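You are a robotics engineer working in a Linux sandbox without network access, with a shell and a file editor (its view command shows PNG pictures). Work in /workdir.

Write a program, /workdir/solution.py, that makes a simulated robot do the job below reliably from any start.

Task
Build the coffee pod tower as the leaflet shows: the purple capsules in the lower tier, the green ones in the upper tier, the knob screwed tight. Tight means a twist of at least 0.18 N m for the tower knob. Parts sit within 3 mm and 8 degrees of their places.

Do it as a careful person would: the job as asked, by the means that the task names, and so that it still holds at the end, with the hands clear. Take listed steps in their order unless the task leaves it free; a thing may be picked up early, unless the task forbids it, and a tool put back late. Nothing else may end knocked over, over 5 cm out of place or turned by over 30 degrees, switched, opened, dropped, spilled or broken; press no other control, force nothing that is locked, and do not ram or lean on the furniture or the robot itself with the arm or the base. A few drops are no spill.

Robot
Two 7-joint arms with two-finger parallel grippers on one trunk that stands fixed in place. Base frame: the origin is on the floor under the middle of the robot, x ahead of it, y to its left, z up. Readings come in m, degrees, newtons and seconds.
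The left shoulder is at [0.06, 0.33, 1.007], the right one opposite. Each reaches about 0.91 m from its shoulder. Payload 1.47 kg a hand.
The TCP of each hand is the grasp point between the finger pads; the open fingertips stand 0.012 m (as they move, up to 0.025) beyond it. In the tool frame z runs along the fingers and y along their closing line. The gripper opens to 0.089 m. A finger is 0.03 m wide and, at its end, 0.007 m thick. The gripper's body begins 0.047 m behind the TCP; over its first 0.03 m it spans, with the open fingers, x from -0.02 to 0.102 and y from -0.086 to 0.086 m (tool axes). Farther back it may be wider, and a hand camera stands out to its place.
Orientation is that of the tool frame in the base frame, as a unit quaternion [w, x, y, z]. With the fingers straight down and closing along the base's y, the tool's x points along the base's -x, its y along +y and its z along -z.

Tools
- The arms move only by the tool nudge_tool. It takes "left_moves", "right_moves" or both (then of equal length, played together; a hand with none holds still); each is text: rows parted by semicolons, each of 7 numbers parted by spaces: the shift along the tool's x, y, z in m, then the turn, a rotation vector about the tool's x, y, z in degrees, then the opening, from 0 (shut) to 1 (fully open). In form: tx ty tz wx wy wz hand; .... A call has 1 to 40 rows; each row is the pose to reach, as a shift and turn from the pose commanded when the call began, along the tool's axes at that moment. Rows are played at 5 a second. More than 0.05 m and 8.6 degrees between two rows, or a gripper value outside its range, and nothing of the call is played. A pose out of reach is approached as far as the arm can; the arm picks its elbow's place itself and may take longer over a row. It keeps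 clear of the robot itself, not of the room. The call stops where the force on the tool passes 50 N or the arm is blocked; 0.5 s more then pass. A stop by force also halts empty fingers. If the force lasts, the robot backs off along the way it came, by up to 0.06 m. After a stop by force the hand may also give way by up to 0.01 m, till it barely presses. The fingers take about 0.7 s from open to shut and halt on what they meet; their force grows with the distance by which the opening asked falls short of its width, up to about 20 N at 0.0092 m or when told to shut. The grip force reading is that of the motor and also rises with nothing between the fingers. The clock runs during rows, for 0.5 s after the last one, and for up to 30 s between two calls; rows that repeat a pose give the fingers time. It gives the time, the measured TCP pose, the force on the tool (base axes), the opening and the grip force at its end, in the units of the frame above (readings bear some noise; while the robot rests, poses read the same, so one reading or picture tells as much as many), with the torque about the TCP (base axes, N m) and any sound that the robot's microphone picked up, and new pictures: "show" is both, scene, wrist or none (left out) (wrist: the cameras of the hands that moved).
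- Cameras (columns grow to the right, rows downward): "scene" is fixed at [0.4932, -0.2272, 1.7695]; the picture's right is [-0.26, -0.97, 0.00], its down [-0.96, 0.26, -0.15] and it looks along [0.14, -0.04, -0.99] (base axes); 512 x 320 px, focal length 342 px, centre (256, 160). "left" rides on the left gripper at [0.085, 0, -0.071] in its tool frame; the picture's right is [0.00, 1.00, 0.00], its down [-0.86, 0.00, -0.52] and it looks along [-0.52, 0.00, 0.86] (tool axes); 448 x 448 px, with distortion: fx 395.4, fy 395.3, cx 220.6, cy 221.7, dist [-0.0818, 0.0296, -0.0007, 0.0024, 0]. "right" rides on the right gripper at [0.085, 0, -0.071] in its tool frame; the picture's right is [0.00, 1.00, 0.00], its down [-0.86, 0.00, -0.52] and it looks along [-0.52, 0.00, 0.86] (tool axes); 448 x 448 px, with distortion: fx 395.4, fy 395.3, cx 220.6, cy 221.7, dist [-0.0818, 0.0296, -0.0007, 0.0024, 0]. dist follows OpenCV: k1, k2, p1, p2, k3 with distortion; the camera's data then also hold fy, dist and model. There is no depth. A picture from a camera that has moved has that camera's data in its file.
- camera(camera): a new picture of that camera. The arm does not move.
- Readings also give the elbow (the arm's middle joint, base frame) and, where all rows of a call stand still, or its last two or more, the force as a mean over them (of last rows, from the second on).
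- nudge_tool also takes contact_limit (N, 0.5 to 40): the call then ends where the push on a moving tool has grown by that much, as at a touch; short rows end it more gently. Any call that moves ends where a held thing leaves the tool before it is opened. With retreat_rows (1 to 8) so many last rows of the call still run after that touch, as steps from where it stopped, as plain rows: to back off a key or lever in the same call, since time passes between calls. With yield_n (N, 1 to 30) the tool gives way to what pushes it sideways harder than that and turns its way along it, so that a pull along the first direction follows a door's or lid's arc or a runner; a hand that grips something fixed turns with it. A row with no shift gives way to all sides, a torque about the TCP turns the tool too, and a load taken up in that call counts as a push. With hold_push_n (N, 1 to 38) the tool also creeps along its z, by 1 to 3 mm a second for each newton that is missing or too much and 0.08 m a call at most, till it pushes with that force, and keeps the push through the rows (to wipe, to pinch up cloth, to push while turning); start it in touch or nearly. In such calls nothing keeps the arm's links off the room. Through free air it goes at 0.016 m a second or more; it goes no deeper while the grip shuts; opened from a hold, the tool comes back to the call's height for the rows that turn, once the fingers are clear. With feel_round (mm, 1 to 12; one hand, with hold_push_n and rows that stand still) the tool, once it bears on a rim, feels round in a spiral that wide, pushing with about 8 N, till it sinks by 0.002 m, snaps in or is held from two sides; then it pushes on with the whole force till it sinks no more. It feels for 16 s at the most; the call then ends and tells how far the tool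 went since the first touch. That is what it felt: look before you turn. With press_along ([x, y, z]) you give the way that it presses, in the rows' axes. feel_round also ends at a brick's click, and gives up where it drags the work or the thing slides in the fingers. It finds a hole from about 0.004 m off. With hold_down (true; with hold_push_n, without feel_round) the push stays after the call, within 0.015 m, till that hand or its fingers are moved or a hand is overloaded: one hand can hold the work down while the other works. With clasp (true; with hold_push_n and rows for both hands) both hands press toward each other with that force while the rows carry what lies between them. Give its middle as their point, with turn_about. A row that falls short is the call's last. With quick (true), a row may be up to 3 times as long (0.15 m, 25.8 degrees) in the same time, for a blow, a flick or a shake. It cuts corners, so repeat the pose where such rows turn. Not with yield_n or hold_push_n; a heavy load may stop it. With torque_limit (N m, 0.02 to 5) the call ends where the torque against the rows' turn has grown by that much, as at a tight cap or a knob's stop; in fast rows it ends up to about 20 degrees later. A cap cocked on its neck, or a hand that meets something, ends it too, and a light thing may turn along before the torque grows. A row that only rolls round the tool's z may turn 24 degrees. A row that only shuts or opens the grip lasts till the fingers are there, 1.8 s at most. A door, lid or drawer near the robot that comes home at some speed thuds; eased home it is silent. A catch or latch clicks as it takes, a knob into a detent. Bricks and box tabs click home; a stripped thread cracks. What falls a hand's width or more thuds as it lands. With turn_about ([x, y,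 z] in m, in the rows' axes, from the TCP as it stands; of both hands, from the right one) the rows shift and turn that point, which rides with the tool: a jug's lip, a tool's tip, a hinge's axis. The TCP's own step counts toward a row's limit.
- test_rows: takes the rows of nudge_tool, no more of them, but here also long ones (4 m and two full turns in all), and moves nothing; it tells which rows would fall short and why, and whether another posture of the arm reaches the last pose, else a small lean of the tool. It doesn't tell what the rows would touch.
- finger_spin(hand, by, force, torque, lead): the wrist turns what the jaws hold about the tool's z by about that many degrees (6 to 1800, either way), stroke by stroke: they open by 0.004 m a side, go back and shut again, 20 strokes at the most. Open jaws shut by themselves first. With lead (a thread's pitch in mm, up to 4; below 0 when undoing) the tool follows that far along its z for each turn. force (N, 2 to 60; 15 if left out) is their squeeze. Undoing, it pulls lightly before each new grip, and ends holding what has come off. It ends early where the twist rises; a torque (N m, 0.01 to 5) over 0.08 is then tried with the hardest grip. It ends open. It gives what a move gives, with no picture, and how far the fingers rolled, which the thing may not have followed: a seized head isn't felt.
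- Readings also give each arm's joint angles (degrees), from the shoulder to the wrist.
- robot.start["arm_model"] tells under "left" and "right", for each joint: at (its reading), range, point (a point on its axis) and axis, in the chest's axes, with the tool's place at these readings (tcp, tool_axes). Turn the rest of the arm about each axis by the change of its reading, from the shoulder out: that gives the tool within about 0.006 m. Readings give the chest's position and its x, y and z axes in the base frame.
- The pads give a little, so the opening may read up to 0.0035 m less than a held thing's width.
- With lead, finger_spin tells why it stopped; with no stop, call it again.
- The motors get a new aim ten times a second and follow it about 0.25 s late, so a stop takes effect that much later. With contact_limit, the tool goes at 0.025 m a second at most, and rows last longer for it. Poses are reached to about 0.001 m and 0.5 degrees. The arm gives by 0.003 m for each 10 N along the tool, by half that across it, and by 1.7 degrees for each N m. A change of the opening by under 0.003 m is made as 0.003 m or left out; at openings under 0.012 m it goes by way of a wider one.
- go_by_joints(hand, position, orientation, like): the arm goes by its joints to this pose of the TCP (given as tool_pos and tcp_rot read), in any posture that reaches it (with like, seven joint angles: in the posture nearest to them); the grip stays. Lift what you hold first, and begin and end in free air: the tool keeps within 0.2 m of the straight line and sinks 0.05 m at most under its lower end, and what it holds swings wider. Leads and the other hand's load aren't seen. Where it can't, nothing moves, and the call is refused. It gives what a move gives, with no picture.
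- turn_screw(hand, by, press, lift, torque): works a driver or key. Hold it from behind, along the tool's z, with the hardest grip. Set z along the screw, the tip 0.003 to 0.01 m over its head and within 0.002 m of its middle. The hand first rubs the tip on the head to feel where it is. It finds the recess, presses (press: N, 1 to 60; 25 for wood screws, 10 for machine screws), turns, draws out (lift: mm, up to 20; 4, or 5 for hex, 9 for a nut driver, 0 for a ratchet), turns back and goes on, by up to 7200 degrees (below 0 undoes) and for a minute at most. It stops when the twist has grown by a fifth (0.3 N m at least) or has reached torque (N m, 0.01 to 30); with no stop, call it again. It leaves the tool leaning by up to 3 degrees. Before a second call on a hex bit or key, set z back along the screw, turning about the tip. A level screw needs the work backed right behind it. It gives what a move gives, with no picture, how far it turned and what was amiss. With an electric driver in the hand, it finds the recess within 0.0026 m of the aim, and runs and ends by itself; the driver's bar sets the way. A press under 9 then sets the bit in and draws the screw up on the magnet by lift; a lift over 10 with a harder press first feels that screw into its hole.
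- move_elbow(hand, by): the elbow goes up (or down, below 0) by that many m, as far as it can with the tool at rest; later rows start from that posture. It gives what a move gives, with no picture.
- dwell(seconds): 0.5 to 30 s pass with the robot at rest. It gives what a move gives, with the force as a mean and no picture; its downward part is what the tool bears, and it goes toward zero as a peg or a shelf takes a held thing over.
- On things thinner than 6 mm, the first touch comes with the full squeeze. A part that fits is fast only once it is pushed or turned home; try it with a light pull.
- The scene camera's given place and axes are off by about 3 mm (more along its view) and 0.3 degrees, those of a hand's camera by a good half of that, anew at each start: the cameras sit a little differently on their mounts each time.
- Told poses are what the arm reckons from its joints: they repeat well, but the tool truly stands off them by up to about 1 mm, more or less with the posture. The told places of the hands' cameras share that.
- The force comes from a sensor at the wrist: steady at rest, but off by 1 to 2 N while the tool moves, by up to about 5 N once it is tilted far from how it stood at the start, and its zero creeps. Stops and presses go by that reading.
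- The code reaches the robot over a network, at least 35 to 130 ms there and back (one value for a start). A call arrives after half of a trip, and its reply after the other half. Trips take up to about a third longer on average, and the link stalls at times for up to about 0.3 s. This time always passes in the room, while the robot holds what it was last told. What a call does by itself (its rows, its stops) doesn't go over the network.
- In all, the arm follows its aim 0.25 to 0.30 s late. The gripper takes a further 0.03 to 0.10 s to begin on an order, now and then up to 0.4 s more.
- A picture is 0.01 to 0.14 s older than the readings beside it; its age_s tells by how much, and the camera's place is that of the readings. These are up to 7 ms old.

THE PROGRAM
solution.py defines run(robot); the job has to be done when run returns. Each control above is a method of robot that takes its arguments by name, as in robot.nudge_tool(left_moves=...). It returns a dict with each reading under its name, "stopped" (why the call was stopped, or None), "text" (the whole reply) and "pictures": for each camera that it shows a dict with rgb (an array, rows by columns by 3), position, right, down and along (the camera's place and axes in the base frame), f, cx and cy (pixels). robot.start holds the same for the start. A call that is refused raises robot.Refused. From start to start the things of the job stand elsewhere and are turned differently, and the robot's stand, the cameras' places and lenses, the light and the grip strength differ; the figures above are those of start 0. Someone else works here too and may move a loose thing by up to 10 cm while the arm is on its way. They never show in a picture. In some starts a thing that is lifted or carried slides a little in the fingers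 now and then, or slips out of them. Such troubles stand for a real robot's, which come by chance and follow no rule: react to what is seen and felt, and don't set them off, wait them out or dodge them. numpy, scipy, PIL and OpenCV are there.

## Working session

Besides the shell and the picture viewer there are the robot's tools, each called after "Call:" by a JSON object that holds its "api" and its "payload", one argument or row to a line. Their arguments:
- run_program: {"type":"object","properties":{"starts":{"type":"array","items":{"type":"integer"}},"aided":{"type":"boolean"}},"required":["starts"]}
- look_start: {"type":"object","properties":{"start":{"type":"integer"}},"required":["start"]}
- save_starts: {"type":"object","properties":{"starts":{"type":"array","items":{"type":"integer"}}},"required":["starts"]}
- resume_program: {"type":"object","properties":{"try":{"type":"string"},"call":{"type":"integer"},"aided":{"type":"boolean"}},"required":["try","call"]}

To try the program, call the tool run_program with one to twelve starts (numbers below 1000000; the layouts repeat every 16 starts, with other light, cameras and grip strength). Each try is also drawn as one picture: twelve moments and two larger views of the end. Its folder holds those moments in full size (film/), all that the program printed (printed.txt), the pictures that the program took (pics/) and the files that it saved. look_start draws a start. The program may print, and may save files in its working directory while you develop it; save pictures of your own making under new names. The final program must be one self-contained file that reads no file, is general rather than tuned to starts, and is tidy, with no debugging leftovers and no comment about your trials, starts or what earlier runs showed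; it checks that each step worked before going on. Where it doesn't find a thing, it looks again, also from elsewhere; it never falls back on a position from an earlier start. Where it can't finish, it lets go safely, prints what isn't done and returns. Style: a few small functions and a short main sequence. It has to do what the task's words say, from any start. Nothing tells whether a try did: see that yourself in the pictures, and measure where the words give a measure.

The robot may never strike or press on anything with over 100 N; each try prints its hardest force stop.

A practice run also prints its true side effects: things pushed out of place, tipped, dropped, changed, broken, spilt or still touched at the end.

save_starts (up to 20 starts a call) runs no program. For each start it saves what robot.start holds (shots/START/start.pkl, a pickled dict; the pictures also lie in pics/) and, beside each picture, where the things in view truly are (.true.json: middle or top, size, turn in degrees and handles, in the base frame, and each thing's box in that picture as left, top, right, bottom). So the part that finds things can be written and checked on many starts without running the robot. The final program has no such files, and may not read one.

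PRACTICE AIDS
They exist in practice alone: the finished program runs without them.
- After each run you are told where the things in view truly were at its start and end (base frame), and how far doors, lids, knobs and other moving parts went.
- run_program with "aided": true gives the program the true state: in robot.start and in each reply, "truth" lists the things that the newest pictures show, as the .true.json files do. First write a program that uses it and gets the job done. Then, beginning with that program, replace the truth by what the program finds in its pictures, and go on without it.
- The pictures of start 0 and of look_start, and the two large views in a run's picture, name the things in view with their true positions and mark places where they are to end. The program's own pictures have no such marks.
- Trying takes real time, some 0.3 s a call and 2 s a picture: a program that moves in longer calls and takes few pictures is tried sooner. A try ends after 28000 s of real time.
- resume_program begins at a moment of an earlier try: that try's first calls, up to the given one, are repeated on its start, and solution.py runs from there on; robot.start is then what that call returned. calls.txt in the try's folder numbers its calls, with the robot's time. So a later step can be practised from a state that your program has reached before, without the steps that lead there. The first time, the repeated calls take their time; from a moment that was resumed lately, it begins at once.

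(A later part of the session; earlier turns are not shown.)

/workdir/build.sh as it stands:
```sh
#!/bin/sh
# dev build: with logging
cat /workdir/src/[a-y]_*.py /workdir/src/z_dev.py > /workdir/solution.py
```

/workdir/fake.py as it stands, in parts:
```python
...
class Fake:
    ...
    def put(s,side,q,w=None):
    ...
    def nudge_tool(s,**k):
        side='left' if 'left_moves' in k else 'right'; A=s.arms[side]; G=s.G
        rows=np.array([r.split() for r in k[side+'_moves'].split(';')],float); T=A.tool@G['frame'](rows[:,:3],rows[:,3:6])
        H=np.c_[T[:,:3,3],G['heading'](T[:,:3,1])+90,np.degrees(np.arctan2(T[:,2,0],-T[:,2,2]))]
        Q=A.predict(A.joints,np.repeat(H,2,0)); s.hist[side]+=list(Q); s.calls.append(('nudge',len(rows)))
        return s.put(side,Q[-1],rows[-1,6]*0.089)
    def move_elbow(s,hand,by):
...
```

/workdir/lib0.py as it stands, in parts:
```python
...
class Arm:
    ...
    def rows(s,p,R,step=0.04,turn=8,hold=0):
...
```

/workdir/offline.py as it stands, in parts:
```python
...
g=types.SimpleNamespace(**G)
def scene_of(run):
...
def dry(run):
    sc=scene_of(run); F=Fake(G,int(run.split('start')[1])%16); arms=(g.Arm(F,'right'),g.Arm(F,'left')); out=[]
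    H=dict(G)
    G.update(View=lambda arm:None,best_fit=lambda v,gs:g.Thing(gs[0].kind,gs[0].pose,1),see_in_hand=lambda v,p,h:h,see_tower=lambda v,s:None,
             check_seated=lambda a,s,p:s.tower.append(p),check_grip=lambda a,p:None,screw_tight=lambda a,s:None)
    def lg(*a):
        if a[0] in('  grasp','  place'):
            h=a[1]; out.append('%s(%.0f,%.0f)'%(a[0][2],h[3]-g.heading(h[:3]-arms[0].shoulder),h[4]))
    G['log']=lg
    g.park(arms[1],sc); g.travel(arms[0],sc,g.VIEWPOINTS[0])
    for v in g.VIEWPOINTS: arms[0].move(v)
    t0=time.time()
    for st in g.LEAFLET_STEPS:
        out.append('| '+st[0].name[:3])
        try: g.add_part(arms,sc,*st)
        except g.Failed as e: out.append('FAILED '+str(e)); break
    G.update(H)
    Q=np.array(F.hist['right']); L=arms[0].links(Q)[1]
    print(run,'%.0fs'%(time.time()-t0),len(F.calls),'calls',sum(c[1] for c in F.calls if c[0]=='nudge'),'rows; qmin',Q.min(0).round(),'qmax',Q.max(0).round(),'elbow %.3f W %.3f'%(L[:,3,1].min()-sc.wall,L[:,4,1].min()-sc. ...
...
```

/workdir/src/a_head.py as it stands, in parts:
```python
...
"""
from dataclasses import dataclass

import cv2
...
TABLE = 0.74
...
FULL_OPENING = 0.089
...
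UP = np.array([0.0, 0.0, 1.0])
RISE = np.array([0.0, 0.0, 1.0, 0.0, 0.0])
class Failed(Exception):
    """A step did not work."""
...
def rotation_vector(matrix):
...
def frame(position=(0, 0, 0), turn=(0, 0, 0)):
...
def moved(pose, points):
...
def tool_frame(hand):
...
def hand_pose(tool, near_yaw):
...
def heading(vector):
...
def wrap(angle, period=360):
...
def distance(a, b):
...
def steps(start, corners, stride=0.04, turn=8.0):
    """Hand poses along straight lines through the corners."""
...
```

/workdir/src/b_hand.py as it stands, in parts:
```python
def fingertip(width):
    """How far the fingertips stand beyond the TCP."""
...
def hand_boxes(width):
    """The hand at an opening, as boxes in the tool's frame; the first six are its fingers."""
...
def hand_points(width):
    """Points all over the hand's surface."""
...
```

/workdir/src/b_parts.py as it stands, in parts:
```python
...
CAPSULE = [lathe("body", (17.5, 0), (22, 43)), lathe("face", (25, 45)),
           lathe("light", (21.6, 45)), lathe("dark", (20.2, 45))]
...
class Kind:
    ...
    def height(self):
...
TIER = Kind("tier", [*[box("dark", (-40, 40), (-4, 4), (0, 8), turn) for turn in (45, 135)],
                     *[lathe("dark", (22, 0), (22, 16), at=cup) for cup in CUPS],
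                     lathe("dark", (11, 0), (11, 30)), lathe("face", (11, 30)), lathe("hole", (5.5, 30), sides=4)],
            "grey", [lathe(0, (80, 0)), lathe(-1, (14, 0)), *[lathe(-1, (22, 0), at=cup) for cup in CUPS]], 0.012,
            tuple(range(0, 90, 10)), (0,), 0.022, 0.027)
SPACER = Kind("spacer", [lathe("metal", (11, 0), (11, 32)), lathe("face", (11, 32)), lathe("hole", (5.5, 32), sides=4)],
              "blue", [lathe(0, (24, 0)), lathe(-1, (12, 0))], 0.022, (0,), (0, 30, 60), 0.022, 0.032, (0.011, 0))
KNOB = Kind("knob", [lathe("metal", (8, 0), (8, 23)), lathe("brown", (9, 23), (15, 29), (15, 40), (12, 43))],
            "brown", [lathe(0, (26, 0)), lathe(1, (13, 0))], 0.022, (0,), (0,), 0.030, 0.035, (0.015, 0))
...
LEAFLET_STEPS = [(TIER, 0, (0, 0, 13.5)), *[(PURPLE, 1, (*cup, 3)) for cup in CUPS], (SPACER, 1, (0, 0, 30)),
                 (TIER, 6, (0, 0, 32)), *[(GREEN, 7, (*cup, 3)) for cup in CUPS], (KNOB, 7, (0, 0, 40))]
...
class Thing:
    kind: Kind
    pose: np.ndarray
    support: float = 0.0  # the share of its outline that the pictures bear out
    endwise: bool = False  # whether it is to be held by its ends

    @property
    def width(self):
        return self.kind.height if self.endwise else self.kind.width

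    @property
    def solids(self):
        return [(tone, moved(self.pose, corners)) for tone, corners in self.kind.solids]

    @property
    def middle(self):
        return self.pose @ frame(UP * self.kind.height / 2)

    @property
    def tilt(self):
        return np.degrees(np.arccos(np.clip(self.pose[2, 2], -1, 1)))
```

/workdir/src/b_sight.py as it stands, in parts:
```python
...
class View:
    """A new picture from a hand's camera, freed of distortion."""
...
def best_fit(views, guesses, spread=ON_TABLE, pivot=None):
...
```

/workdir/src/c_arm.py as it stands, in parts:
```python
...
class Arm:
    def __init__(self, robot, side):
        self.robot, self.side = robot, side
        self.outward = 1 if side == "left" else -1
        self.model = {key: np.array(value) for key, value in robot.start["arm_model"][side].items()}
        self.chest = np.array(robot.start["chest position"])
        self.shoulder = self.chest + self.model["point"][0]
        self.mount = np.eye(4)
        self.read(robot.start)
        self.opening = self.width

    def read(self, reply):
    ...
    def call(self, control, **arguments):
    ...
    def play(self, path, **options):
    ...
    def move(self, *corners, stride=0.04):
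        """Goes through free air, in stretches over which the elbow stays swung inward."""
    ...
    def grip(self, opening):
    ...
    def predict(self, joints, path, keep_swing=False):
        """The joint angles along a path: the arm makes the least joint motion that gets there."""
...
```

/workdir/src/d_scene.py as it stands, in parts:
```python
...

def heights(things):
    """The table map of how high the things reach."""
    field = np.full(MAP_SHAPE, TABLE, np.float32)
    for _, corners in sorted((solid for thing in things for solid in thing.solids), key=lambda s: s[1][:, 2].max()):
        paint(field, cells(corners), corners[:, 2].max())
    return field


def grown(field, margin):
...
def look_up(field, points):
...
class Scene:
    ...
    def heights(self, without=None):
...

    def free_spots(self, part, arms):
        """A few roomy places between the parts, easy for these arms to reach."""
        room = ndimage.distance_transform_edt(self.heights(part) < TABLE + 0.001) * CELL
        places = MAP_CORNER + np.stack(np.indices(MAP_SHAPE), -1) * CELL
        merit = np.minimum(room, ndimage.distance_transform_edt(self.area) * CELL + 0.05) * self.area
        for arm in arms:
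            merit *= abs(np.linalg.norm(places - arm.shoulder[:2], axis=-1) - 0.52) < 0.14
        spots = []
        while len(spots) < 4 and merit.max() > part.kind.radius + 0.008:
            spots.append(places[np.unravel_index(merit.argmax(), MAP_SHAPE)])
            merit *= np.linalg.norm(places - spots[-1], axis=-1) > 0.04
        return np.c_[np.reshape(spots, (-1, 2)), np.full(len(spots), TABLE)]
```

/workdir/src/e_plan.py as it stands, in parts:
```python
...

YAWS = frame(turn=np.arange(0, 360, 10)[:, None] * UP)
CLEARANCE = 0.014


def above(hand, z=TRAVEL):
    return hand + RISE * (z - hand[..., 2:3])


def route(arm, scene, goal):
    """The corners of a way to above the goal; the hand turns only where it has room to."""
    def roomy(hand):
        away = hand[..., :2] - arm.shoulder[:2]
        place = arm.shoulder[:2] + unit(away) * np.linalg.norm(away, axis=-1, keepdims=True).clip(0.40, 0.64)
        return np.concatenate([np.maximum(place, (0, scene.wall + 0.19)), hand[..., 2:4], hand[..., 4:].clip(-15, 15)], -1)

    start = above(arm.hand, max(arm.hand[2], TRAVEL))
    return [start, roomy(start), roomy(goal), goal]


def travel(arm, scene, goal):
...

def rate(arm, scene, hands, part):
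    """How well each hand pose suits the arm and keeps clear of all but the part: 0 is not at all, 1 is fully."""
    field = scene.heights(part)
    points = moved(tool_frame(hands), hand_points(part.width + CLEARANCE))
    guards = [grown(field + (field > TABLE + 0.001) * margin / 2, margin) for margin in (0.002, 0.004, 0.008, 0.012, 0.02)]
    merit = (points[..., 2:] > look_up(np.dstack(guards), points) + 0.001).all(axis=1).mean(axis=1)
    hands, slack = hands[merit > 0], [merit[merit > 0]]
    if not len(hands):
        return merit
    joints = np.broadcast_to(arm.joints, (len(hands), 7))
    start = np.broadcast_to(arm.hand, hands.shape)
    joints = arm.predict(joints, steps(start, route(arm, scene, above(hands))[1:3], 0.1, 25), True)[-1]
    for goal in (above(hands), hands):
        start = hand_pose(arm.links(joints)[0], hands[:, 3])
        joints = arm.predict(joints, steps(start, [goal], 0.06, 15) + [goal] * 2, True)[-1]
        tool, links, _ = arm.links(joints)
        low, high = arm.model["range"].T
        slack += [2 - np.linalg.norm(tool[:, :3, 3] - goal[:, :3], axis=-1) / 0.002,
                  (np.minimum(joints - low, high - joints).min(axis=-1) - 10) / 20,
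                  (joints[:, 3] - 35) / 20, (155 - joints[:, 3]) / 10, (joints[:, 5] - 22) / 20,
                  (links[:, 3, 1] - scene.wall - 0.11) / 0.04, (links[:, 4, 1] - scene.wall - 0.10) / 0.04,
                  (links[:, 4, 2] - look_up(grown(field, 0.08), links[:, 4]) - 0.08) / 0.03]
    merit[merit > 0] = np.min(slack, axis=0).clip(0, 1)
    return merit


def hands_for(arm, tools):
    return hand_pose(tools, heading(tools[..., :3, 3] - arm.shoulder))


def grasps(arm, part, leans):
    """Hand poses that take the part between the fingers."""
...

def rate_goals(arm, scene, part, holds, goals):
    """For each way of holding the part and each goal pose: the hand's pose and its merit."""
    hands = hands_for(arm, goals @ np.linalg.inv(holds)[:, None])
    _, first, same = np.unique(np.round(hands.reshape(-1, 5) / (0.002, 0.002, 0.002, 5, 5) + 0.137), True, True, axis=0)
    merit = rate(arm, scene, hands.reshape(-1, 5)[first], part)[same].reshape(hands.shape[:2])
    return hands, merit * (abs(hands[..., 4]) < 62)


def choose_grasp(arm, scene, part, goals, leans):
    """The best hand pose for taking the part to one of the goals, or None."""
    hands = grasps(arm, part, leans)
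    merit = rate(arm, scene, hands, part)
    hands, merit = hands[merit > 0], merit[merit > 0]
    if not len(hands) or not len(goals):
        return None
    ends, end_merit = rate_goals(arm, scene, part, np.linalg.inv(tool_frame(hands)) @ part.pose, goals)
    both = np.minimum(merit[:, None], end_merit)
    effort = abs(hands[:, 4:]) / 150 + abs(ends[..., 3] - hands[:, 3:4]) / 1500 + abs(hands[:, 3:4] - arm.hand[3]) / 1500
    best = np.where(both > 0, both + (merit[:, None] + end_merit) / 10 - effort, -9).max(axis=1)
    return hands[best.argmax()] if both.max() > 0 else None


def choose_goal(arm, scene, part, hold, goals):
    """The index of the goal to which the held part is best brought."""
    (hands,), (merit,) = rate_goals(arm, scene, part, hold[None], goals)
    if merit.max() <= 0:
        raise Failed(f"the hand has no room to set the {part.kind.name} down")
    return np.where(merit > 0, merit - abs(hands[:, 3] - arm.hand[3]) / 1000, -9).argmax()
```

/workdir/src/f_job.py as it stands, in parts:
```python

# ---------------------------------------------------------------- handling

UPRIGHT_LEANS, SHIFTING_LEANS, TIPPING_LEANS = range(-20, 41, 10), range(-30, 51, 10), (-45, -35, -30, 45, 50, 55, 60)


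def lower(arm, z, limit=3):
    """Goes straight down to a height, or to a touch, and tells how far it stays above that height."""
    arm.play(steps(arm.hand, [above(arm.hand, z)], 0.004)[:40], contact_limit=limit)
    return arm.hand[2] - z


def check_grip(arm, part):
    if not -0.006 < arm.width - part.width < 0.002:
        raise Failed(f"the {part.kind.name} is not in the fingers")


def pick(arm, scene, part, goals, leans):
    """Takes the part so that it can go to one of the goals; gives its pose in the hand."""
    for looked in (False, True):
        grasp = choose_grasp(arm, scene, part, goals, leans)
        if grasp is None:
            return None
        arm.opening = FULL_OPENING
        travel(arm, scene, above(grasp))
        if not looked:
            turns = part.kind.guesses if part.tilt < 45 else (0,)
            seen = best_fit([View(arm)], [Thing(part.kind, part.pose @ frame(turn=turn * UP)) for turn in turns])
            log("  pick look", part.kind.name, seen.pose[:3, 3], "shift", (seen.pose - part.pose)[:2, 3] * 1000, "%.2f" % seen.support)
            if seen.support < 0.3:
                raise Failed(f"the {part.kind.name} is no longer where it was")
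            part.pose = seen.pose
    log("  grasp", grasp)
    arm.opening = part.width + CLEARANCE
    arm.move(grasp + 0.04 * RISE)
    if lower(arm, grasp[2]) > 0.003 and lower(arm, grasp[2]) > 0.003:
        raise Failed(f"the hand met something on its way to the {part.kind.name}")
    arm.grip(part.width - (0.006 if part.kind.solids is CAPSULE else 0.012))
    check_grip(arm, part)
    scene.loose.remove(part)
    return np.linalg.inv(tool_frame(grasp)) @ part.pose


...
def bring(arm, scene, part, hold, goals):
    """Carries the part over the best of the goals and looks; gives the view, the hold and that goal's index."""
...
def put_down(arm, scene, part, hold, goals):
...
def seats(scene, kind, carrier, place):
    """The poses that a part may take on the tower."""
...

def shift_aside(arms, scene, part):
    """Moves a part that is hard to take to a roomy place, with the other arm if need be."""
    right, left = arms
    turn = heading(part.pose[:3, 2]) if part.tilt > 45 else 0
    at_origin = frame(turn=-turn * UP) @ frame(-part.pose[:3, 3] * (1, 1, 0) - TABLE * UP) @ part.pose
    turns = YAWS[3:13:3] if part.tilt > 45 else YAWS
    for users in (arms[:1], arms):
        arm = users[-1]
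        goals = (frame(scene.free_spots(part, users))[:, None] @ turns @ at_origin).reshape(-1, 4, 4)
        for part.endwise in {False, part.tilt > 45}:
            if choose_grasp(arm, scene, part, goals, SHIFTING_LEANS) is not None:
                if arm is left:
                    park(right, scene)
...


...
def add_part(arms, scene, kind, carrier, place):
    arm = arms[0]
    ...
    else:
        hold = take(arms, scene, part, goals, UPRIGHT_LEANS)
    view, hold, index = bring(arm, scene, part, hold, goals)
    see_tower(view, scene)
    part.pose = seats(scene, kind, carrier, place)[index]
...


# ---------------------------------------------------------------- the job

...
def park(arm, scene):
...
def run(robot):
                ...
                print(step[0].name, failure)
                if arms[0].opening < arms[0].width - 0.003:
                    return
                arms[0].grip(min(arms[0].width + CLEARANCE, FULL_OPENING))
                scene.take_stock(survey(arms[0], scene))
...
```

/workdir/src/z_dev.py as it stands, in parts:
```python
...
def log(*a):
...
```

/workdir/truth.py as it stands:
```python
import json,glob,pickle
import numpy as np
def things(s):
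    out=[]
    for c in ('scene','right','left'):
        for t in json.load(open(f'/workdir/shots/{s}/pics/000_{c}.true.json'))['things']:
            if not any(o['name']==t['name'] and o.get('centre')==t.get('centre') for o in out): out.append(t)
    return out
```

```bash
cd /workdir && python3 - <<'E'
s=open('src/e_plan.py').read()
old=s[s.index('def rate(arm'):s.index('def hands_for(')]
new='''def rate_room(hands, width, field):
    """How far the hand stays from everything: 0 where it touches, 1 where it has ample room."""
    points = moved(tool_frame(hands), hand_points(width))
    guards = [grown(field + (field > TABLE + 0.001) * margin / 2, margin) for margin in (0.002, 0.004, 0.008, 0.012, 0.02)]
    return (points[..., 2:] > look_up(np.dstack(guards), points) + 0.001).all(axis=1).mean(axis=1)


def rate_posture(arm, scene, hands, field):
    """How far the arm stays from its limits and from the room on its way to the hand poses, from 0 to 1."""
    joints, slack, guard = np.broadcast_to(arm.joints, (len(hands), 7)), [], grown(field, 0.08)
    start, (low, high) = np.broadcast_to(arm.hand, hands.shape), arm.model["range"].T
    for goal in (*route(arm, scene, above(hands))[2:], hands):
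        joints, start = arm.predict(joints, steps(start, [goal], 0.08, 20) + [goal] * 2, True)[-1], goal
        tool, links, _ = arm.links(joints)
        elbow, wrist = links[:, 3], links[:, 4]
        slack += [2 - np.linalg.norm(tool[:, :3, 3] - goal[:, :3], axis=-1) / 0.002,
                  (np.minimum(joints - low, high - joints).min(axis=-1) - 12) / 25,
                  (joints[:, 3] - 35) / 20, (155 - joints[:, 3]) / 10, (joints[:, 5] - 22) / 20,
                  (elbow[:, 1] - scene.wall - 0.11) / 0.04, (wrist[:, 1] - scene.wall - 0.10) / 0.04,
                  (wrist[:, 2] - look_up(guard, wrist) - 0.08) / 0.03]
    return np.min(slack, axis=0).clip(0, 1)


def rate(arm, scene, hands, part):
    """The merit of hand poses for taking the part or setting it down; 0 rules a pose out."""
    _, first, same = np.unique(np.round(hands.reshape(-1, 5) / (0.002, 0.002, 0.002, 5, 5)), True, True, axis=0)
    unlike, field = hands.reshape(-1, 5)[first], scene.heights(part)
    merit = rate_room(unlike, part.width + CLEARANCE, field) * (abs(unlike[:, 4]) < 62)
    if merit.any():
        merit[merit > 0] = np.minimum(merit[merit > 0], rate_posture(arm, scene, unlike[merit > 0], field))
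    return merit[same].reshape(hands.shape[:-1])


'''
s=s.replace(old,new)
old=s[s.index('def rate_goals('):]
new='''def choose_grasp(arm, scene, part, goals, leans):
    """The best hand pose for taking the part to one of the goals, or None."""
    hands = grasps(arm, part, leans)
    merit = rate(arm, scene, hands, part)
    hands, merit = hands[merit > 0], merit[merit > 0, None]
    if not len(hands) or not len(goals):
        return None
    ends = hands_for(arm, goals @ np.linalg.inv(part.pose) @ tool_frame(hands)[:, None])
    end_merit = rate(arm, scene, ends, part)
    effort = abs(hands[:, 4:]) / 150 + (abs(ends[..., 3] - hands[:, 3:4]) + abs(hands[:, 3:4] - arm.hand[3])) / 1500
    score = np.where(end_merit > 0, np.minimum(merit, end_merit) + (merit + end_merit) / 10 - effort, -9)
    return hands[score.max(axis=1).argmax()] if end_merit.any() else None


def choose_goal(arm, scene, part, hold, goals):
    """The index of the goal to which the held part is best brought."""
    hands = hands_for(arm, goals @ np.linalg.inv(hold))
    merit = rate(arm, scene, hands, part)
    if not merit.any():
        raise Failed(f"the hand has no room to set the {part.kind.name} down")
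    return np.where(merit > 0, merit - abs(hands[:, 3] - arm.hand[3]) / 1000, -9).argmax()


def easy_goals(arms, scene, part, rest, leans):
    """Poses at free spots, resting like the pose rest, from which the first arm can well take the part again."""
    spots = scene.free_spots(part, arms)
    if not len(spots):
        raise Failed(f"there is no free place for the {part.kind.name}")
    goals = (frame(spots)[:, None] @ YAWS[::2] @ frame((*-rest[:2, 3], -TABLE)) @ rest).reshape(-1, 4, 4)
    hands = np.array([grasps(arms[0], Thing(part.kind, goal), leans) for goal in goals])
    toward_foot = (tool_frame(hands)[..., :3, 2] * goals[:, None, :3, 2]).sum(axis=-1) < 0
    merit = (rate(arms[0], scene, hands, Thing(part.kind, part.pose) if False else part) * toward_foot).max(axis=1)
    return goals[merit >= 0.7 * merit.max()]
'''
s=s.replace(old,new).replace("Thing(part.kind, part.pose) if False else part","part")
open('src/e_plan.py','w').write(s)

s=open('src/f_job.py').read()
old=s[s.index('def shift_aside('):s.index('    view, hold, index = bring(arm, scene, part, hold, goals)\n    see_tower')]
new='''def shift_aside(arms, scene, part, leans):
    """Moves a part that is hard to take to an easy place, with the other arm if need be."""
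    for users in (arms[:1], arms):
        arm, part.endwise = users[-1], False
        goals = easy_goals(users, scene, part, part.pose, leans)
        for part.endwise in {False, part.tilt > 45}:
            if choose_grasp(arm, scene, part, goals, SHIFTING_LEANS) is not None:
                for idle in users[:-1]:
                    park(idle, scene)
                put_down(arm, scene, part, pick(arm, scene, part, goals, SHIFTING_LEANS), goals)
                for helper in users[1:]:
                    park(helper, scene)
                part.endwise = False
                return
    raise Failed(f"neither hand can take the {part.kind.name}")


def take(arms, scene, part, goals, leans):
    if choose_grasp(arms[0], scene, part, goals, leans) is None:
        shift_aside(arms, scene, part, leans)
    return pick(arms[0], scene, part, goals, leans)


def add_part(arms, scene, kind, carrier, place):
    arm, leans = arms[0], (0,) if kind is KNOB else UPRIGHT_LEANS
    parts = [part for part in scene.loose if part.kind is kind]
    if not parts:
        raise Failed(f"no {kind.name} is to be seen")
    part = min(parts, key=lambda part: (part.tilt > 45, distance(part.pose, scene.tower[0].pose)))
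    if part.tilt > 45:
        goals = easy_goals([arm], scene, part, frame(TABLE * UP), leans)
        put_down(arm, scene, part, take(arms, scene, part, goals, TIPPING_LEANS), goals)
    goals = seats(scene, kind, carrier, place)
    hold = take(arms, scene, part, goals, leans)
'''
s=s.replace(old,new)
s=s.replace("""        if grasp is None:
            return None
""","""        if grasp is None:
            raise Failed(f"the hand has no room to take the {part.kind.name}")
""")
open('src/f_job.py','w').write(s)
E
export OMP_NUM_THREADS=1; (python3 offline.py 012_start0 012_start5 011_start2 011_start4 012_start13 > v/o0.txt 2>&1 & python3 offline.py 012_start6 012_start7 012_start9 012_start15 > v/o1.txt 2>&1; wait); cat v/o0.txt v/o1.txt
```

```text
012_start0 23s 186 calls 945 rows; qmin [-152.  -66.   32.   59.  -27.   28. -125.] qmax [-14. -18. 140. 145. 100.  90. 147.] elbow 0.292 W 0.140 left 52 
    | tie g(24,40) p(33,40) | pur g(15,10) p(10,10) | pur g(23,0) p(-31,0) | pur g(101,-10) p(56,-10) | pur g(13,10) p(-44,10) | spa g(-61,0) p(-97,0) | tie g(-50,40) p(-58,40) | gre g(-64,20) p(-81,20) | gre g(-141,-10) p(-124,-10) | gre g(-115,20) p(-24,20) | gre g(37,20) p(30,20) | kno g(-25,10) p(-82,10) g(-80,-30) p(-82,60) g(-80,0) p(-67,0)
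012_start5 20s 163 calls 840 rows; qmin [-125.  -61.   32.   76.  -26.   32. -137.] qmax [-14. -17. 125. 150. 102.  97. 166.] elbow 0.201 W 0.129 left 52 
    | tie g(-82,40) p(-129,40) | pur g(-165,0) p(-150,-0) | pur g(-137,10) p(-65,10) | pur g(-122,40) p(45,40) | pur g(32,0) p(108,0) | spa g(-40,-20) p(-28,-20) | tie g(-58,0) p(-118,0) | gre g(-141,10) p(-140,10) | gre g(-44,-20) p(-54,-20) | gre g(-9,0) p(34,-0) | gre g(5,0) p(108,0) | kno FAILED neither hand can take the knob
011_start2 24s 198 calls 925 rows; qmin [-139.  -57.   32.   72.  -30.   32. -134.] qmax [ -4. -16. 130. 145. 116. 103. 161.] elbow 0.233 W 0.139 left 52 
    | tie g(26,40) p(57,40) | pur g(66,-10) p(91,-10) | pur g(39,0) p(70,-0) | pur g(35,-20) p(-19,-20) | pur g(-31,-10) p(33,-10) | spa g(33,0) p(46,-0) | tie g(71,0) p(26,-0) | gre g(-0,0) p(3,0) | gre g(-32,0) p(-39,0) | gre g(-27,0) p(50,0) | gre g(-2,-20) p(-9,-20) | kno g(109,-10) p(16,-10) g(-78,60) p(-37,-30) g(-38,0) p(-14,0)
011_start4 26s 187 calls 958 rows; qmin [-144.  -63.   32.   60.  -28.   30. -144.] qmax [-14. -16. 138. 147.  64.  97. 170.] elbow 0.201 W 0.111 left 64 
    | tie g(-91,40) p(-73,40) | pur g(-70,0) p(-66,0) | pur g(-110,0) p(-119,0) | pur g(84,-10) p(131,-10) | pur g(1,10) p(35,10) | spa g(58,0) p(48,0) | tie g(85,0) p(108,-0) | gre g(88,10) p(25,10) | gre g(27,-20) p(124,-20) | gre g(51,-20) p(71,-20) | gre g(19,10) p(51,10) | kno g(-80,60) p(-50,-30) g(-52,0) p(-52,-0)
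012_start13 26s 181 calls 886 rows; qmin [-146.  -59.   32.   54.  -26.   32. -123.] qmax [-14. -19. 137. 148. 102. 105. 168.] elbow 0.191 W 0.119 left 52 
    | tie g(40,40) p(49,40) | pur g(43,0) p(46,-0) | pur g(19,0) p(-47,-0) | pur g(21,0) p(40,0) | pur g(51,-20) p(-67,-20) | spa g(-91,0) p(-42,0) | tie g(-20,0) p(-2,0) | gre g(-26,10) p(-47,10) | gre g(8,0) p(40,0) | gre g(2,0) p(-37,0) | gre g(88,-10) p(26,-10) | kno g(45,-30) p(-85,60) g(-83,0) p(-102,-0)
012_start6 24s 188 calls 1002 rows; qmin [-155.  -77.   32.   34.  -31.   29. -141.] qmax [-14. -18. 145. 142. 101.  94. 173.] elbow 0.198 W 0.121 left 224 
    | tie g(8,30) p(67,30) | pur g(-23,0) p(-47,-0) | pur g(-113,0) p(-121,0) | pur g(-88,10) p(-40,10) | pur g(-17,10) p(25,10) | spa g(-30,20) p(-3,20) g(-23,0) p(17,0) | tie g(14,30) p(27,30) | gre g(-0,20) p(4,20) | gre g(-38,0) p(-37,0) | gre g(3,0) p(49,0) | gre g(88,-10) p(130,-10) | kno g(-146,-30) p(-85,60) g(-83,0) p(-93,-0)
012_start7 19s 149 calls 798 rows; qmin [-144.  -56.   32.   67.  -27.   29. -149.] qmax [-14. -15. 132. 151. 119.  91. 141.] elbow 0.296 W 0.130 left 52 
    | tie g(35,40) p(14,40) | pur g(13,-20) p(70,-20) | pur g(-152,10) p(-41,10) | pur g(3,0) p(57,0) | pur g(78,-20) p(117,-20) | spa g(115,0) p(123,0) | tie g(102,0) p(113,-0) | gre g(61,0) p(60,0) | gre g(-24,0) p(-31,0) | gre g(110,-20) p(66,-20) | gre g(5,0) p(47,-0) | kno FAILED neither hand can take the knob
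012_start9 22s 174 calls 898 rows; qmin [-144.  -66.   32.   60.  -27.   32. -130.] qmax [-14. -18. 141. 146. 136.  93. 167.] elbow 0.199 W 0.135 left 52 
    | tie g(-64,40) p(-95,40) | pur g(-116,0) p(-136,0) | pur g(-23,20) p(-69,20) | pur g(-51,0) p(-131,0) | pur g(-154,0) p(-60,0) | spa g(-97,0) p(-64,0) | tie g(-49,20) p(-54,20) | gre g(23,10) p(-39,10) | gre g(66,-10) p(49,-10) | gre g(-27,0) p(-30,-0) | gre g(-25,0) p(34,0) | kno g(50,-35) p(26,55) g(25,0) p(46,-0)
012_start15 26s 171 calls 887 rows; qmin [-150.  -65.   32.   55.  -29.   29. -144.] qmax [-14. -18. 141. 149. 139.  88. 169.] elbow 0.194 W 0.115 left 76 
    | tie g(17,40) p(71,40) | pur g(58,0) p(75,-0) | pur g(42,0) p(31,0) | pur g(29,-10) p(114,-10) | pur g(94,10) p(19,10) | spa g(2,0) p(30,-0) | tie g(13,10) p(10,10) | gre g(34,10) p(9,10) | gre g(-28,0) p(-55,-0) | gre g(-35,0) p(31,-0) | gre g(54,0) p(25,0) | kno g(53,-30) p(29,60) g(28,0) p(50,-0)
```

```bash
cd /workdir && python3 - <<'E'
s=open('src/e_plan.py').read()
old=s[s.index("        return np.concatenate([np.maximum(place"):s.index("    start = above(arm.hand")]
new='''        place = np.maximum(place, (0, scene.wall + 0.19))
        ahead = heading(place - arm.shoulder[:2])[..., None]
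        return np.concatenate([place, hand[..., 2:3], hand[..., 3:4].clip(ahead - 140, ahead + 140), hand[..., 4:].clip(-15, 15)], -1)

'''
s=s.replace(old,new); open('src/e_plan.py','w').write(s)
E
cat > t.py <<'E'
import sys; sys.argv=sys.argv[:1]
from offline import *
for run in ('012_start5','012_start7'):
    sc=scene_of(run); F=Fake(G,0); arm=g.Arm(F,'right'); g.travel(arm,sc,g.VIEWPOINTS[0]); g.travel(arm,sc,g.VIEWPOINTS[5])
    p=[t for t in sc.loose if t.kind is g.KNOB][0]; print(run,p.pose[:3,3],g.heading(p.pose[:3,2]),sc.wall,'base',sc.tower[0].pose[:3,3],g.heading(sc.tower[0].pose[:3,0]),'leaf',sc.fixtures[0].pose[:3,3],g.heading(sc.fixtures[0].pose[:3,0]))
    for k,st in enumerate([None]+g.LEAFLET_STEPS[:-1]):
        if st:
            sc.loose.remove(min([t for t in sc.loose if t.kind is st[0]],key=lambda t:g.distance(t.pose,sc.tower[0].pose))); sc.tower.append(g.Thing(st[0],g.seats(sc,*st)[0]))
        if k not in (0,1,6,11): continue
        for p.endwise in (False,True):
            h=g.grasps(arm,p,g.SHIFTING_LEANS); f=sc.heights(p)
            print(k,p.endwise,' '.join('%d/%d:%.1f,%.1f'%(a[3],round(a[4]),b,c) for a,b,c in zip(h,g.rate_room(h,p.width+0.014,f),g.rate_posture(arm,sc,h,f)) if b>0))
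E
python3 t.py
```

```text
012_start5 [ 0.6354 -0.186   0.755 ] -33.52517706853177 -0.464 base [ 0.5418 -0.2033  0.74  ] 76.52762300375372 leaf [ 0.731  -0.0792  0.74  ] -0.0514030669219548
0 False -33/0:0.8,1.0 -33/10:1.0,1.0 -33/20:1.0,0.4 -33/30:0.6,0.0 -33/40:0.4,0.0 -33/50:0.4,0.0 146/-30:0.6,0.0 146/-20:1.0,0.4 146/-10:1.0,0.3 146/0:1.0,0.2 146/10:1.0,0.1 146/20:1.0,0.2 146/30:0.4,0.0
0 True 56/-20:0.4,0.8 56/-10:0.8,1.0 56/0:0.8,1.0 56/10:0.8,1.0 56/20:0.8,1.0 56/30:0.6,1.0 56/40:0.4,1.0 56/50:0.4,1.0 -123/-30:0.6,1.0 -123/-20:0.8,1.0 -123/-10:0.8,1.0 -123/0:0.8,1.0 -123/10:0.8,1.0 -123/20:0.8,0.8 -123/30:0.8,0.0 -123/40:0.4,0.0
1 False -33/0:0.8,1.0 -33/10:1.0,1.0 -33/20:1.0,0.4 -33/30:0.6,0.0 -33/40:0.4,0.0 -33/50:0.4,0.0 146/-30:0.6,0.0 146/-20:1.0,0.4 146/-10:1.0,0.3 146/0:1.0,0.2 146/10:1.0,0.1 146/20:1.0,0.2 146/30:0.4,0.0
1 True 56/-20:0.4,0.8 56/-10:0.4,1.0 56/0:0.4,1.0 56/10:0.4,1.0 56/20:0.4,1.0 -123/-20:0.4,1.0 -123/-10:0.4,1.0 -123/0:0.4,1.0 -123/10:0.4,1.0 -123/20:0.4,0.8 -123/30:0.4,0.0 -123/40:0.4,0.0
6 False -33/0:0.8,1.0 -33/10:0.8,1.0 -33/20:0.6,0.4 146/-10:0.8,0.3 146/0:1.0,0.2 146/10:1.0,0.1 146/20:1.0,0.2 146/30:0.4,0.0
6 True 
11 False 146/30:0.4,0.0
11 True 
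012_start7 [ 0.6505 -0.5514  0.755 ] 149.92636553183368 -0.5640000000000001 base [ 0.6287 -0.2945  0.74  ] -3.1447907466272644 leaf [ 0.7198 -0.2226  0.74  ] -0.39165370172424346
0 False 
0 True 
1 False 
1 True 
6 False 
6 True 
11 False 
11 True 
```

```bash
cd /workdir && python3 - <<'E'
s=open('src/b_parts.py').read()
s=s.replace('''    endwise: bool = False  # whether it is to be held by its ends

    @property
    def width(self):
        return self.kind.height if self.endwise else self.kind.width
''','')
s=s.replace('''    def tilt(self):
        return np.degrees(np.arccos(np.clip(self.pose[2, 2], -1, 1)))''','''    def lies(self):
        return self.pose[2, 2] < 0.7''')
open('src/b_parts.py','w').write(s)
s=open('src/a_head.py').read()
s=s.replace("from dataclasses import dataclass\n","from copy import copy\nfrom dataclasses import dataclass\nfrom itertools import product\n")
open('src/a_head.py','w').write(s)
s=open('src/c_arm.py').read()
s=s.replace("        self.mount = np.eye(4)\n","        self.mount = np.eye(4)  # the correction of the camera's told place\n        self.held = None        # the part in the fingers, with its pose in the tool's frame\n")
open('src/c_arm.py','w').write(s)
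s=open('src/d_scene.py').read()
s=s.replace('''    def free_spots(self, part, arms):''','''    def seats(self, kind, carrier, place):
        """The poses that a part may take on the tower."""
        seat = self.tower[carrier].pose @ frame(np.array(place) / 1000)
        if kind in (TIER, SPACER):
            seat[:3, :3] = self.tower[0].pose[:3, :3]
            return seat @ YAWS[::9]
        return seat @ YAWS

    def finished(self):
        """The scene as it will be when the tower is complete."""
        future = copy(self)
        for step in LEAFLET_STEPS[len(self.tower) - 1:]:
            future.tower = future.tower + [Thing(step[0], future.seats(*step)[0])]
        return future

    def free_spots(self, part, arms):''')
s=s.replace('''def heights(things):''','''YAWS = frame(turn=np.arange(0, 360, 10)[:, None] * UP)


def heights(things):''')
open('src/d_scene.py','w').write(s)

s=open('src/e_plan.py').read()
s=s.replace('''YAWS = frame(turn=np.arange(0, 360, 10)[:, None] * UP)
CLEARANCE = 0.014
''','''CLEARANCE = 0.014

# Ways to take a part, as lists of the hand's turn from the part's heading, its lean and its shift along the tool's x.
FROM_ABOVE = list(product(range(0, 360, 10), range(-20, 41, 10), [0]))
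PLUMB = list(product(range(0, 360, 10), [0], [0]))
TIPPING = [*product([0], (-35, -30), [0]), *product([180], (45, 50, 55, 60), [0])]
ACROSS = list(product((0, 180), range(-30, 51, 10), [0]))
ENDWISE = list(product((75, 90, 105, 255, 270, 285), range(-30, 51, 10), (-0.006, 0, 0.006)))
''')
old=s[s.index('def rate(arm'):]
new='''def rate(arm, scene, hands, width, part=None):
    """The merit of hand poses for taking a part of that width or setting it down; 0 rules a pose out."""
    _, first, same = np.unique(np.round(hands.reshape(-1, 5) / (0.002, 0.002, 0.002, 5, 5)), True, True, axis=0)
    unlike, field = hands.reshape(-1, 5)[first], scene.heights(without=part)
    merit = rate_room(unlike, width + CLEARANCE, field) * (abs(unlike[:, 4]) < 62)
    if merit.any():
        merit[merit > 0] = np.minimum(merit[merit > 0], rate_posture(arm, scene, unlike[merit > 0], field))
    return merit[same].reshape(hands.shape[:-1])


def hands_for(arm, tools):
    return hand_pose(tools, heading(tools[..., :3, 3] - arm.shoulder))


def span(part, way):
    return part.kind.height if way is ENDWISE else part.kind.width


def grasps(arm, part, way):
    """The hand poses that have the part between the fingers."""
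    axis, width = part.pose[:3, 2], span(part, way)
    centre = part.pose[:3, 3] + axis * (width / 2 if way is ENDWISE else part.kind.hold)
    yaw = heading(axis if part.lies else part.pose[:3, 0])
    tools = (tool_frame([(*centre, yaw + turn, lean) for turn, lean, _ in way])
             @ frame([(shift, 0, 0.010 - fingertip(width)) for _, _, shift in way]))
    lowest = moved(tools, hand_boxes(width)[0])[..., 2].min(axis=-1)
    return hands_for(arm, frame(UP * np.maximum(TABLE + 0.003 - lowest, 0)[:, None]) @ tools)


def choose_grasp(arm, scene, part, way, goals):
    """The best hand pose for taking the part to one of the goals, or None."""
    hands, (turns, leans, shifts) = grasps(arm, part, way), np.array(way).T
    merit = rate(arm, scene, hands, span(part, way), part)
    effort = abs(leans) / 150 + abs(hands[:, 3] - arm.hand[3]) / 1500 + abs(shifts) * 20 + part.lies * abs(wrap(turns, 90)) / 80
    hands, effort, merit = hands[merit > 0], effort[merit > 0, None], merit[merit > 0, None]
    if not len(hands):
        return None
    ends = hands_for(arm, goals @ np.linalg.inv(part.pose) @ tool_frame(hands)[:, None])
    end_merit = rate(arm, scene, ends, span(part, way), part)
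    score = np.minimum(merit, end_merit) + (merit + end_merit) / 10 - effort - abs(ends[..., 3] - hands[:, 3:4]) / 1500
    return hands[np.where(end_merit > 0, score, -9).max(axis=1).argmax()] if end_merit.any() else None


def choose_goal(arm, scene, goals):
    """The index of the goal to which the held part is best brought."""
    hands = hands_for(arm, goals @ np.linalg.inv(arm.held.pose))
    merit = rate(arm, scene, hands, arm.width)
    if not merit.any():
        raise Failed(f"the hand has no room to set the {arm.held.kind.name} down")
    return np.where(merit > 0, merit - abs(hands[:, 3] - arm.hand[3]) / 1000, -9).argmax()


def easy_goals(arms, scene, part, rest, way):
    """Poses like rest, at free spots within the arms' reach, from which the first arm can well take the part that way."""
    spots = scene.free_spots(part, arms)
    if not len(spots):
        raise Failed(f"there is no free place for the {part.kind.name}")
    goals = (frame(spots)[:, None] @ YAWS[::2] @ frame((*-rest[:2, 3], -TABLE)) @ rest).reshape(-1, 4, 4)
    hands = np.array([grasps(arms[0], Thing(part.kind, goal), way) for goal in goals])
    merit = rate(arms[0], scene.finished(), hands, part.kind.width, part).max(axis=1)
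    return goals[merit >= 0.7 * merit.max()]
'''
s=s.replace(old,new)
open('src/e_plan.py','w').write(s)

s=open('src/f_job.py').read()
tail=s[s.index('# ---------------------------------------------------------------- the job'):]
head='''

# ---------------------------------------------------------------- handling

def lower(arm, z, limit=3):
    """Goes straight down to a height, or to a touch, and tells how far it stays above that height."""
    arm.play(steps(arm.hand, [above(arm.hand, z)], 0.004)[:40], contact_limit=limit)
    return arm.hand[2] - z


def check_grip(arm):
    if arm.width < arm.opening + 0.002:
        raise Failed(f"the {arm.held.kind.name} has left the fingers")


def see_again(view, part):
    turns = (0, -20, 20) if part.lies else part.kind.guesses
    seen = best_fit([view], [Thing(part.kind, part.middle @ frame(turn=turn * part.pose[2, :3]) @ np.linalg.inv(part.middle) @ part.pose) for turn in turns])
    log("  pick look", part.kind.name, seen.pose[:3, 3], "shift", (seen.pose - part.pose)[:2, 3] * 1000, "%.2f" % seen.support)
    if seen.support < 0.3:
        raise Failed(f"the {part.kind.name} is no longer where it was")
    part.pose = seen.pose


def pick(arm, scene, part, way, goals):
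    """Takes the part so that it can go to one of the goals."""
    arm.opening = FULL_OPENING
    for looked in (False, True):
        grasp = choose_grasp(arm, scene, part, way, goals)
        if grasp is None:
            raise Failed(f"the hand has no room to take the {part.kind.name}")
        travel(arm, scene, above(grasp))
        if not looked:
            see_again(View(arm), part)
    log("  grasp", grasp)
    width = span(part, way)
    arm.opening = width + CLEARANCE
    arm.move(grasp + 0.04 * RISE)
    if lower(arm, grasp[2]) > 0.003 and lower(arm, grasp[2]) > 0.003:
        raise Failed(f"the hand met something on its way to the {part.kind.name}")
    arm.grip(width - (0.006 if part.kind.solids is CAPSULE else 0.012))
    if abs(arm.width - width) > 0.004:
        raise Failed(f"the fingers missed the {part.kind.name}")
    scene.loose.remove(part)
    arm.held = Thing(part.kind, np.linalg.inv(tool_frame(grasp)) @ part.pose)


def see_in_hand(arm):
    """Looks how the held part sits in the fingers."""
    view, kind, hold = View(arm), arm.held.kind, arm.held.pose
    pivot = arm.tool @ frame(hold[:3, 3] + hold[:3, 2] * kind.hold, (0, np.degrees(np.arctan2(hold[0, 2], hold[2, 2])), 0))
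    seen = fit([view], [Thing(kind, arm.tool @ hold)], (0.004, 0.0007, 0.004, 0, 6, 4), pivot)[0]
    change = np.linalg.inv(pivot) @ seen.pose @ np.linalg.inv(view.tool @ hold) @ pivot
    log("  in hand", change[:3, 3] * 1000, rotation_vector(change[:3, :3]), "%.2f" % seen.support)
    arm.held.pose, view.hidden = np.linalg.inv(arm.tool) @ seen.pose, seen.solids
    return view


def bring(arm, scene, goals):
    """Carries the held part over the best of the goals, and gives that one's index."""
    index = choose_goal(arm, scene, goals)
    travel(arm, scene, above(hands_for(arm, goals[index] @ np.linalg.inv(arm.held.pose))))
    check_grip(arm)
    return index


def approach(arm, scene, goal):
    """Brings the held part to just over what lies under the goal; gives the hand's height at the goal."""
    hand = hands_for(arm, goal @ np.linalg.inv(arm.held.pose))
    beneath = look_up(grown(scene.heights(), arm.held.kind.radius), goal[:3, 3])
    log("  place", hand)
    arm.move(above(hand), hand + RISE * (max(beneath - goal[2, 3], 0) + 0.012))
    return hand[2]


def let_go(arm):
    arm.held = None
    arm.grip(min(arm.width + CLEARANCE, FULL_OPENING))
    arm.move(above(arm.hand))


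def put_down(arm, scene, goals):
    part = Thing(arm.held.kind, goals[bring(arm, scene, goals)])
    if not part.lies:
        see_in_hand(arm)
    lower(arm, approach(arm, scene, part.pose) - 0.001, 1.5)
    check_grip(arm)
    let_go(arm)
    scene.loose.append(part)
    return part


def feel_for_hole(arm):
    down = arm.tool[:3, :3].T @ -UP
    arm.play([arm.hand] * 5, hold_push_n=4, feel_round=2, press_along=down.tolist())


def insert(arm, z):
    """Lowers the held part into its seat, feeling for the way in where it catches."""
    yaw = arm.hand[3]
    for turn in (0, 0, 5, -5, 10, -10):
        gap = lower(arm, z - 0.0005)
        check_grip(arm)
        log("  gap", gap)
        if gap < 0.003:
            return
        if turn:
            arm.move(np.array([*arm.hand[:3] + 0.003 * UP, yaw + turn, arm.hand[4]]))
        feel_for_hole(arm)
    raise Failed(f"the {arm.held.kind.name} does not go into its place")


def see_tower(view, scene):
    tower = fit([view], scene.tower, (0.003, 0.003, 0, 0, 0, 2), frame(scene.tower[0].pose[:3, 3]))
    log("  tower shift", (tower[0].pose - scene.tower[0].pose)[:2, 3] * 1000, "%.1f" % wrap(heading(tower[0].pose[:3, 0]) - heading(scene.tower[0].pose[:3, 0])), "%.2f" % tower[0].support)
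    if tower[0].support < 0.2:
        raise Failed("the tower is no longer where it was")
    scene.tower = tower


def check_seated(arm, scene, part):
    """Looks whether the part sits in its place, and counts it to the tower."""
    view = View(arm)
    scene.tower.append(part)
    see_tower(view, scene)
    part = scene.tower.pop()
    seen = fit([view], [part], (0.003, 0.003, 0, 0, 0, 4))[0]
    log("  seated", (seen.pose - part.pose)[:2, 3] * 1000, "%.1f" % wrap(heading(seen.pose[:3, 0]) - heading(part.pose[:3, 0])), "%.2f" % seen.support)
    if seen.support < 0.25 or distance(seen.pose, part.pose) > 0.004:
        raise Failed(f"the {part.kind.name} does not sit in its place")
    part.pose[:3, :3] = seen.pose[:3, :3]
    scene.tower.append(part)


def screw_tight(arm, scene):
    pose = arm.hand.copy()
    pose[2], pose[4] = scene.tower[7].pose[2, 3] + 0.088, 0
    for _ in range(6):
        reply = arm.call("finger_spin", hand=arm.side, by=720, lead=3, torque=0.25)
        arm.opening = KNOB.width + CLEARANCE
        if "twist" in (reply["stopped"] or ""):
            return
        arm.move(pose)
    raise Failed("the knob does not get tight")


def way_to_use(part):
    return TIPPING if part.lies else PLUMB if part.kind is KNOB else FROM_ABOVE


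def ways_to_shift(part):
    return (ACROSS, ENDWISE) if part.lies else (FROM_ABOVE,)


def shift_aside(arms, scene, part):
    """Moves a part that is hard to take to an easy place, with the other arm if need be."""
    for users, way in product((arms[:1], arms), ways_to_shift(part)):
        arm, goals = users[-1], easy_goals(users, scene, part, part.pose, way_to_use(part))
        if choose_grasp(arm, scene, part, way, goals) is not None:
            for idle in users[:-1]:
                park(idle, scene)
            pick(arm, scene, part, way, goals)
            part = put_down(arm, scene, goals)
            for helper in users[1:]:
                park(helper, scene)
            return part
    raise Failed(f"neither hand can take the {part.kind.name}")


def make_room(arms, scene):
    """Moves away the parts that the finished tower would hem in."""
    future = scene.finished()
    future.loose = []
    for part in [part for part in scene.loose if part.kind is not TIER]:
        if all(rate(arms[0], future, grasps(arms[0], part, way), span(part, way)).max() < 0.25 for way in ways_to_shift(part)):
            if distance(part.pose, scene.tower[0].pose) < 0.18:
                shift_aside(arms, scene, part)


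def take(arms, scene, part, goals):
    if choose_grasp(arms[0], scene, part, way_to_use(part), goals) is None:
        part = shift_aside(arms, scene, part)
    pick(arms[0], scene, part, way_to_use(part), goals)


def add_part(arms, scene, kind, carrier, place):
    arm = arms[0]
    if scene.tower[carrier].kind is SPACER:
        make_room(arms, scene)
    parts = [part for part in scene.loose if part.kind is kind]
    if not parts:
        raise Failed(f"no {kind.name} is to be seen")
    part = min(parts, key=lambda part: (part.lies, distance(part.pose, scene.tower[0].pose)))
    if part.lies:
        standing = Thing(kind, frame(TABLE * UP))
        goals = easy_goals([arm], scene, part, standing.pose, way_to_use(standing))
        take(arms, scene, part, goals)
        part = put_down(arm, scene, goals)
    take(arms, scene, part, scene.seats(kind, carrier, place))
    index = bring(arm, scene, scene.seats(kind, carrier, place))
    see_tower(see_in_hand(arm), scene)
    part = Thing(kind, scene.seats(kind, carrier, place)[index])
    insert(arm, approach(arm, scene, part.pose))
    if kind is KNOB:
        screw_tight(arm, scene)
        part.pose = part.pose @ frame(-0.010 * UP)
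    let_go(arm)
    check_seated(arm, scene, part)


'''
tail=tail.replace("if arms[0].opening < arms[0].width - 0.003:","if arms[0].held and arms[0].opening < arms[0].width - 0.002:").replace("arms[0].grip(min(arms[0].width + CLEARANCE, FULL_OPENING))","let_go(arms[0])")
open('src/f_job.py','w').write(head+tail)
s=open('offline.py').read()
s=s.replace("see_in_hand=lambda v,p,h:h","see_in_hand=lambda a:None").replace("check_grip=lambda a,p:None","check_grip=lambda a:None")
open('offline.py','w').write(s)
s=open('fake.py').read()
s=s.replace("return s.put(side,Q[-1],rows[-1,6]*0.089)","""w=rows[-1,6]*0.089
        if len(rows)==1 and w<A.width-0.015: s.stop=A.width-0.014
        if w>getattr(s,'stop',0): s.stop=0
        return s.put(side,Q[-1],max(w,s.stop))""")
open('fake.py','w').write(s)
E
export OMP_NUM_THREADS=1; (python3 offline.py 012_start0 012_start5 011_start2  > v/o0.txt 2>&1 & python3 offline.py 012_start6 012_start7 012_start9 > v/o1.txt 2>&1; wait); cat v/o0.txt v/o1.txt
```

```text
012_start0 26s 188 calls 949 rows; qmin [-154.  -71.   32.   59.  -27.   28. -125.] qmax [-14. -18. 141. 142. 100.  90. 147.] elbow 0.292 W 0.140 left 52 
    | tie g(24,40) p(33,40) | pur g(15,10) p(10,10) | pur g(23,0) p(-31,0) | pur g(101,-10) p(56,-10) | pur g(13,10) p(-44,10) | spa g(-61,0) p(-97,0) | tie g(-50,40) p(-58,40) | gre g(-64,20) p(-81,20) | gre g(-141,-10) p(-124,-10) | gre g(-115,20) p(-24,20) | gre g(47,20) p(30,20) | kno g(-25,10) p(-82,10) g(-80,-30) p(-82,60) g(-80,0) p(-67,0)
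012_start5 28s 200 calls 1040 rows; qmin [-129.  -61.   32.   76.  -28.   20. -136.] qmax [-14. -14. 133. 151. 114.  97. 144.] elbow 0.199 W 0.125 left 54 
    | tie g(-82,40) p(-129,40) | pur g(-165,0) p(-150,-0) | pur g(-137,10) p(-65,10) | pur g(-122,40) p(45,40) | pur g(42,0) p(108,0) | spa g(-40,-20) p(-28,-20) | tie g(-45,0) p(-170,0) g(-148,0) p(-118,-0) | gre g(-131,10) p(-105,10) | gre g(-135,20) p(-137,20) | gre g(-129,0) p(-52,0) | gre g(-35,0) p(10,-0) | kno g(-170,-30) p(-120,60) g(-118,0) p(-98,-0)
011_start2 28s 198 calls 921 rows; qmin [-139.  -57.   30.   72.  -30.   32. -134.] qmax [ -4. -16. 131. 145. 116. 103. 140.] elbow 0.233 W 0.139 left 52 
    | tie g(26,40) p(57,40) | pur g(66,-10) p(91,-10) | pur g(39,0) p(70,0) | pur g(35,-20) p(-19,-20) | pur g(-50,-10) p(33,-10) | spa g(33,0) p(46,-0) | tie g(71,0) p(26,-0) | gre g(-0,0) p(3,0) | gre g(-32,0) p(-39,0) | gre g(-17,0) p(50,-0) | gre g(-2,-20) p(-9,-20) | kno g(109,-10) p(16,-10) g(-78,60) p(-37,-30) g(-38,0) p(-14,0)
012_start6 31s 204 calls 1069 rows; qmin [-155.  -69.   32.   50.  -26.   29. -144.] qmax [-14. -18. 145. 141. 104.  95. 164.] elbow 0.198 W 0.122 left 224 
    | tie g(8,30) p(67,30) | pur g(-23,0) p(-47,-0) | pur g(-113,0) p(-121,-0) | pur g(-108,10) p(-40,10) | pur g(-7,10) p(25,10) | spa g(-30,20) p(-3,20) g(-23,0) p(17,0) | tie g(-21,30) p(36,30) g(24,30) p(37,30) | gre g(25,20) p(25,20) | gre g(-38,0) p(-37,0) | gre g(43,0) p(49,0) | gre g(108,-10) p(130,-10) | kno g(-146,-30) p(-85,60) g(-83,0) p(-93,-0)
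012_start7 28s 198 calls 980 rows; qmin [-153.  -58.   32.   67.  -30.   29. -149.] qmax [-14. -17. 132. 151. 119.  90. 139.] elbow 0.296 W 0.130 left 52 
    | tie g(35,40) p(14,40) | pur g(22,-20) p(70,-20) | pur g(-162,10) p(-41,10) | pur g(3,0) p(57,-0) | pur g(78,-20) p(117,-20) | spa g(115,0) p(123,0) | tie g(102,0) p(113,-0) | gre g(61,0) p(60,0) | gre g(-14,0) p(-31,-0) | gre g(110,-20) p(66,-20) | gre g(5,0) p(47,0) | kno g(94,-20) p(30,-20) g(-78,60) p(-79,-30) g(-81,0) p(-67,0)
012_start9 26s 175 calls 898 rows; qmin [-147.  -66.   32.   60.  -29.   32. -130.] qmax [-14. -18. 144. 146. 136.  93. 150.] elbow 0.199 W 0.135 left 52 
    | tie g(-64,40) p(-95,40) | pur g(-116,0) p(-136,0) | pur g(-23,20) p(-69,20) | pur g(-51,0) p(-131,0) | pur g(-114,0) p(-60,0) | spa g(-97,0) p(-64,0) | tie g(-49,20) p(-54,20) | gre g(23,10) p(-39,10) | gre g(66,-10) p(49,-10) | gre g(-27,0) p(-30,-0) | gre g(-25,0) p(34,-0) | kno g(50,-35) p(26,55) g(25,0) p(46,-0)
```

```bash
cd /workdir && ./build.sh
```

```text
(no output)
```

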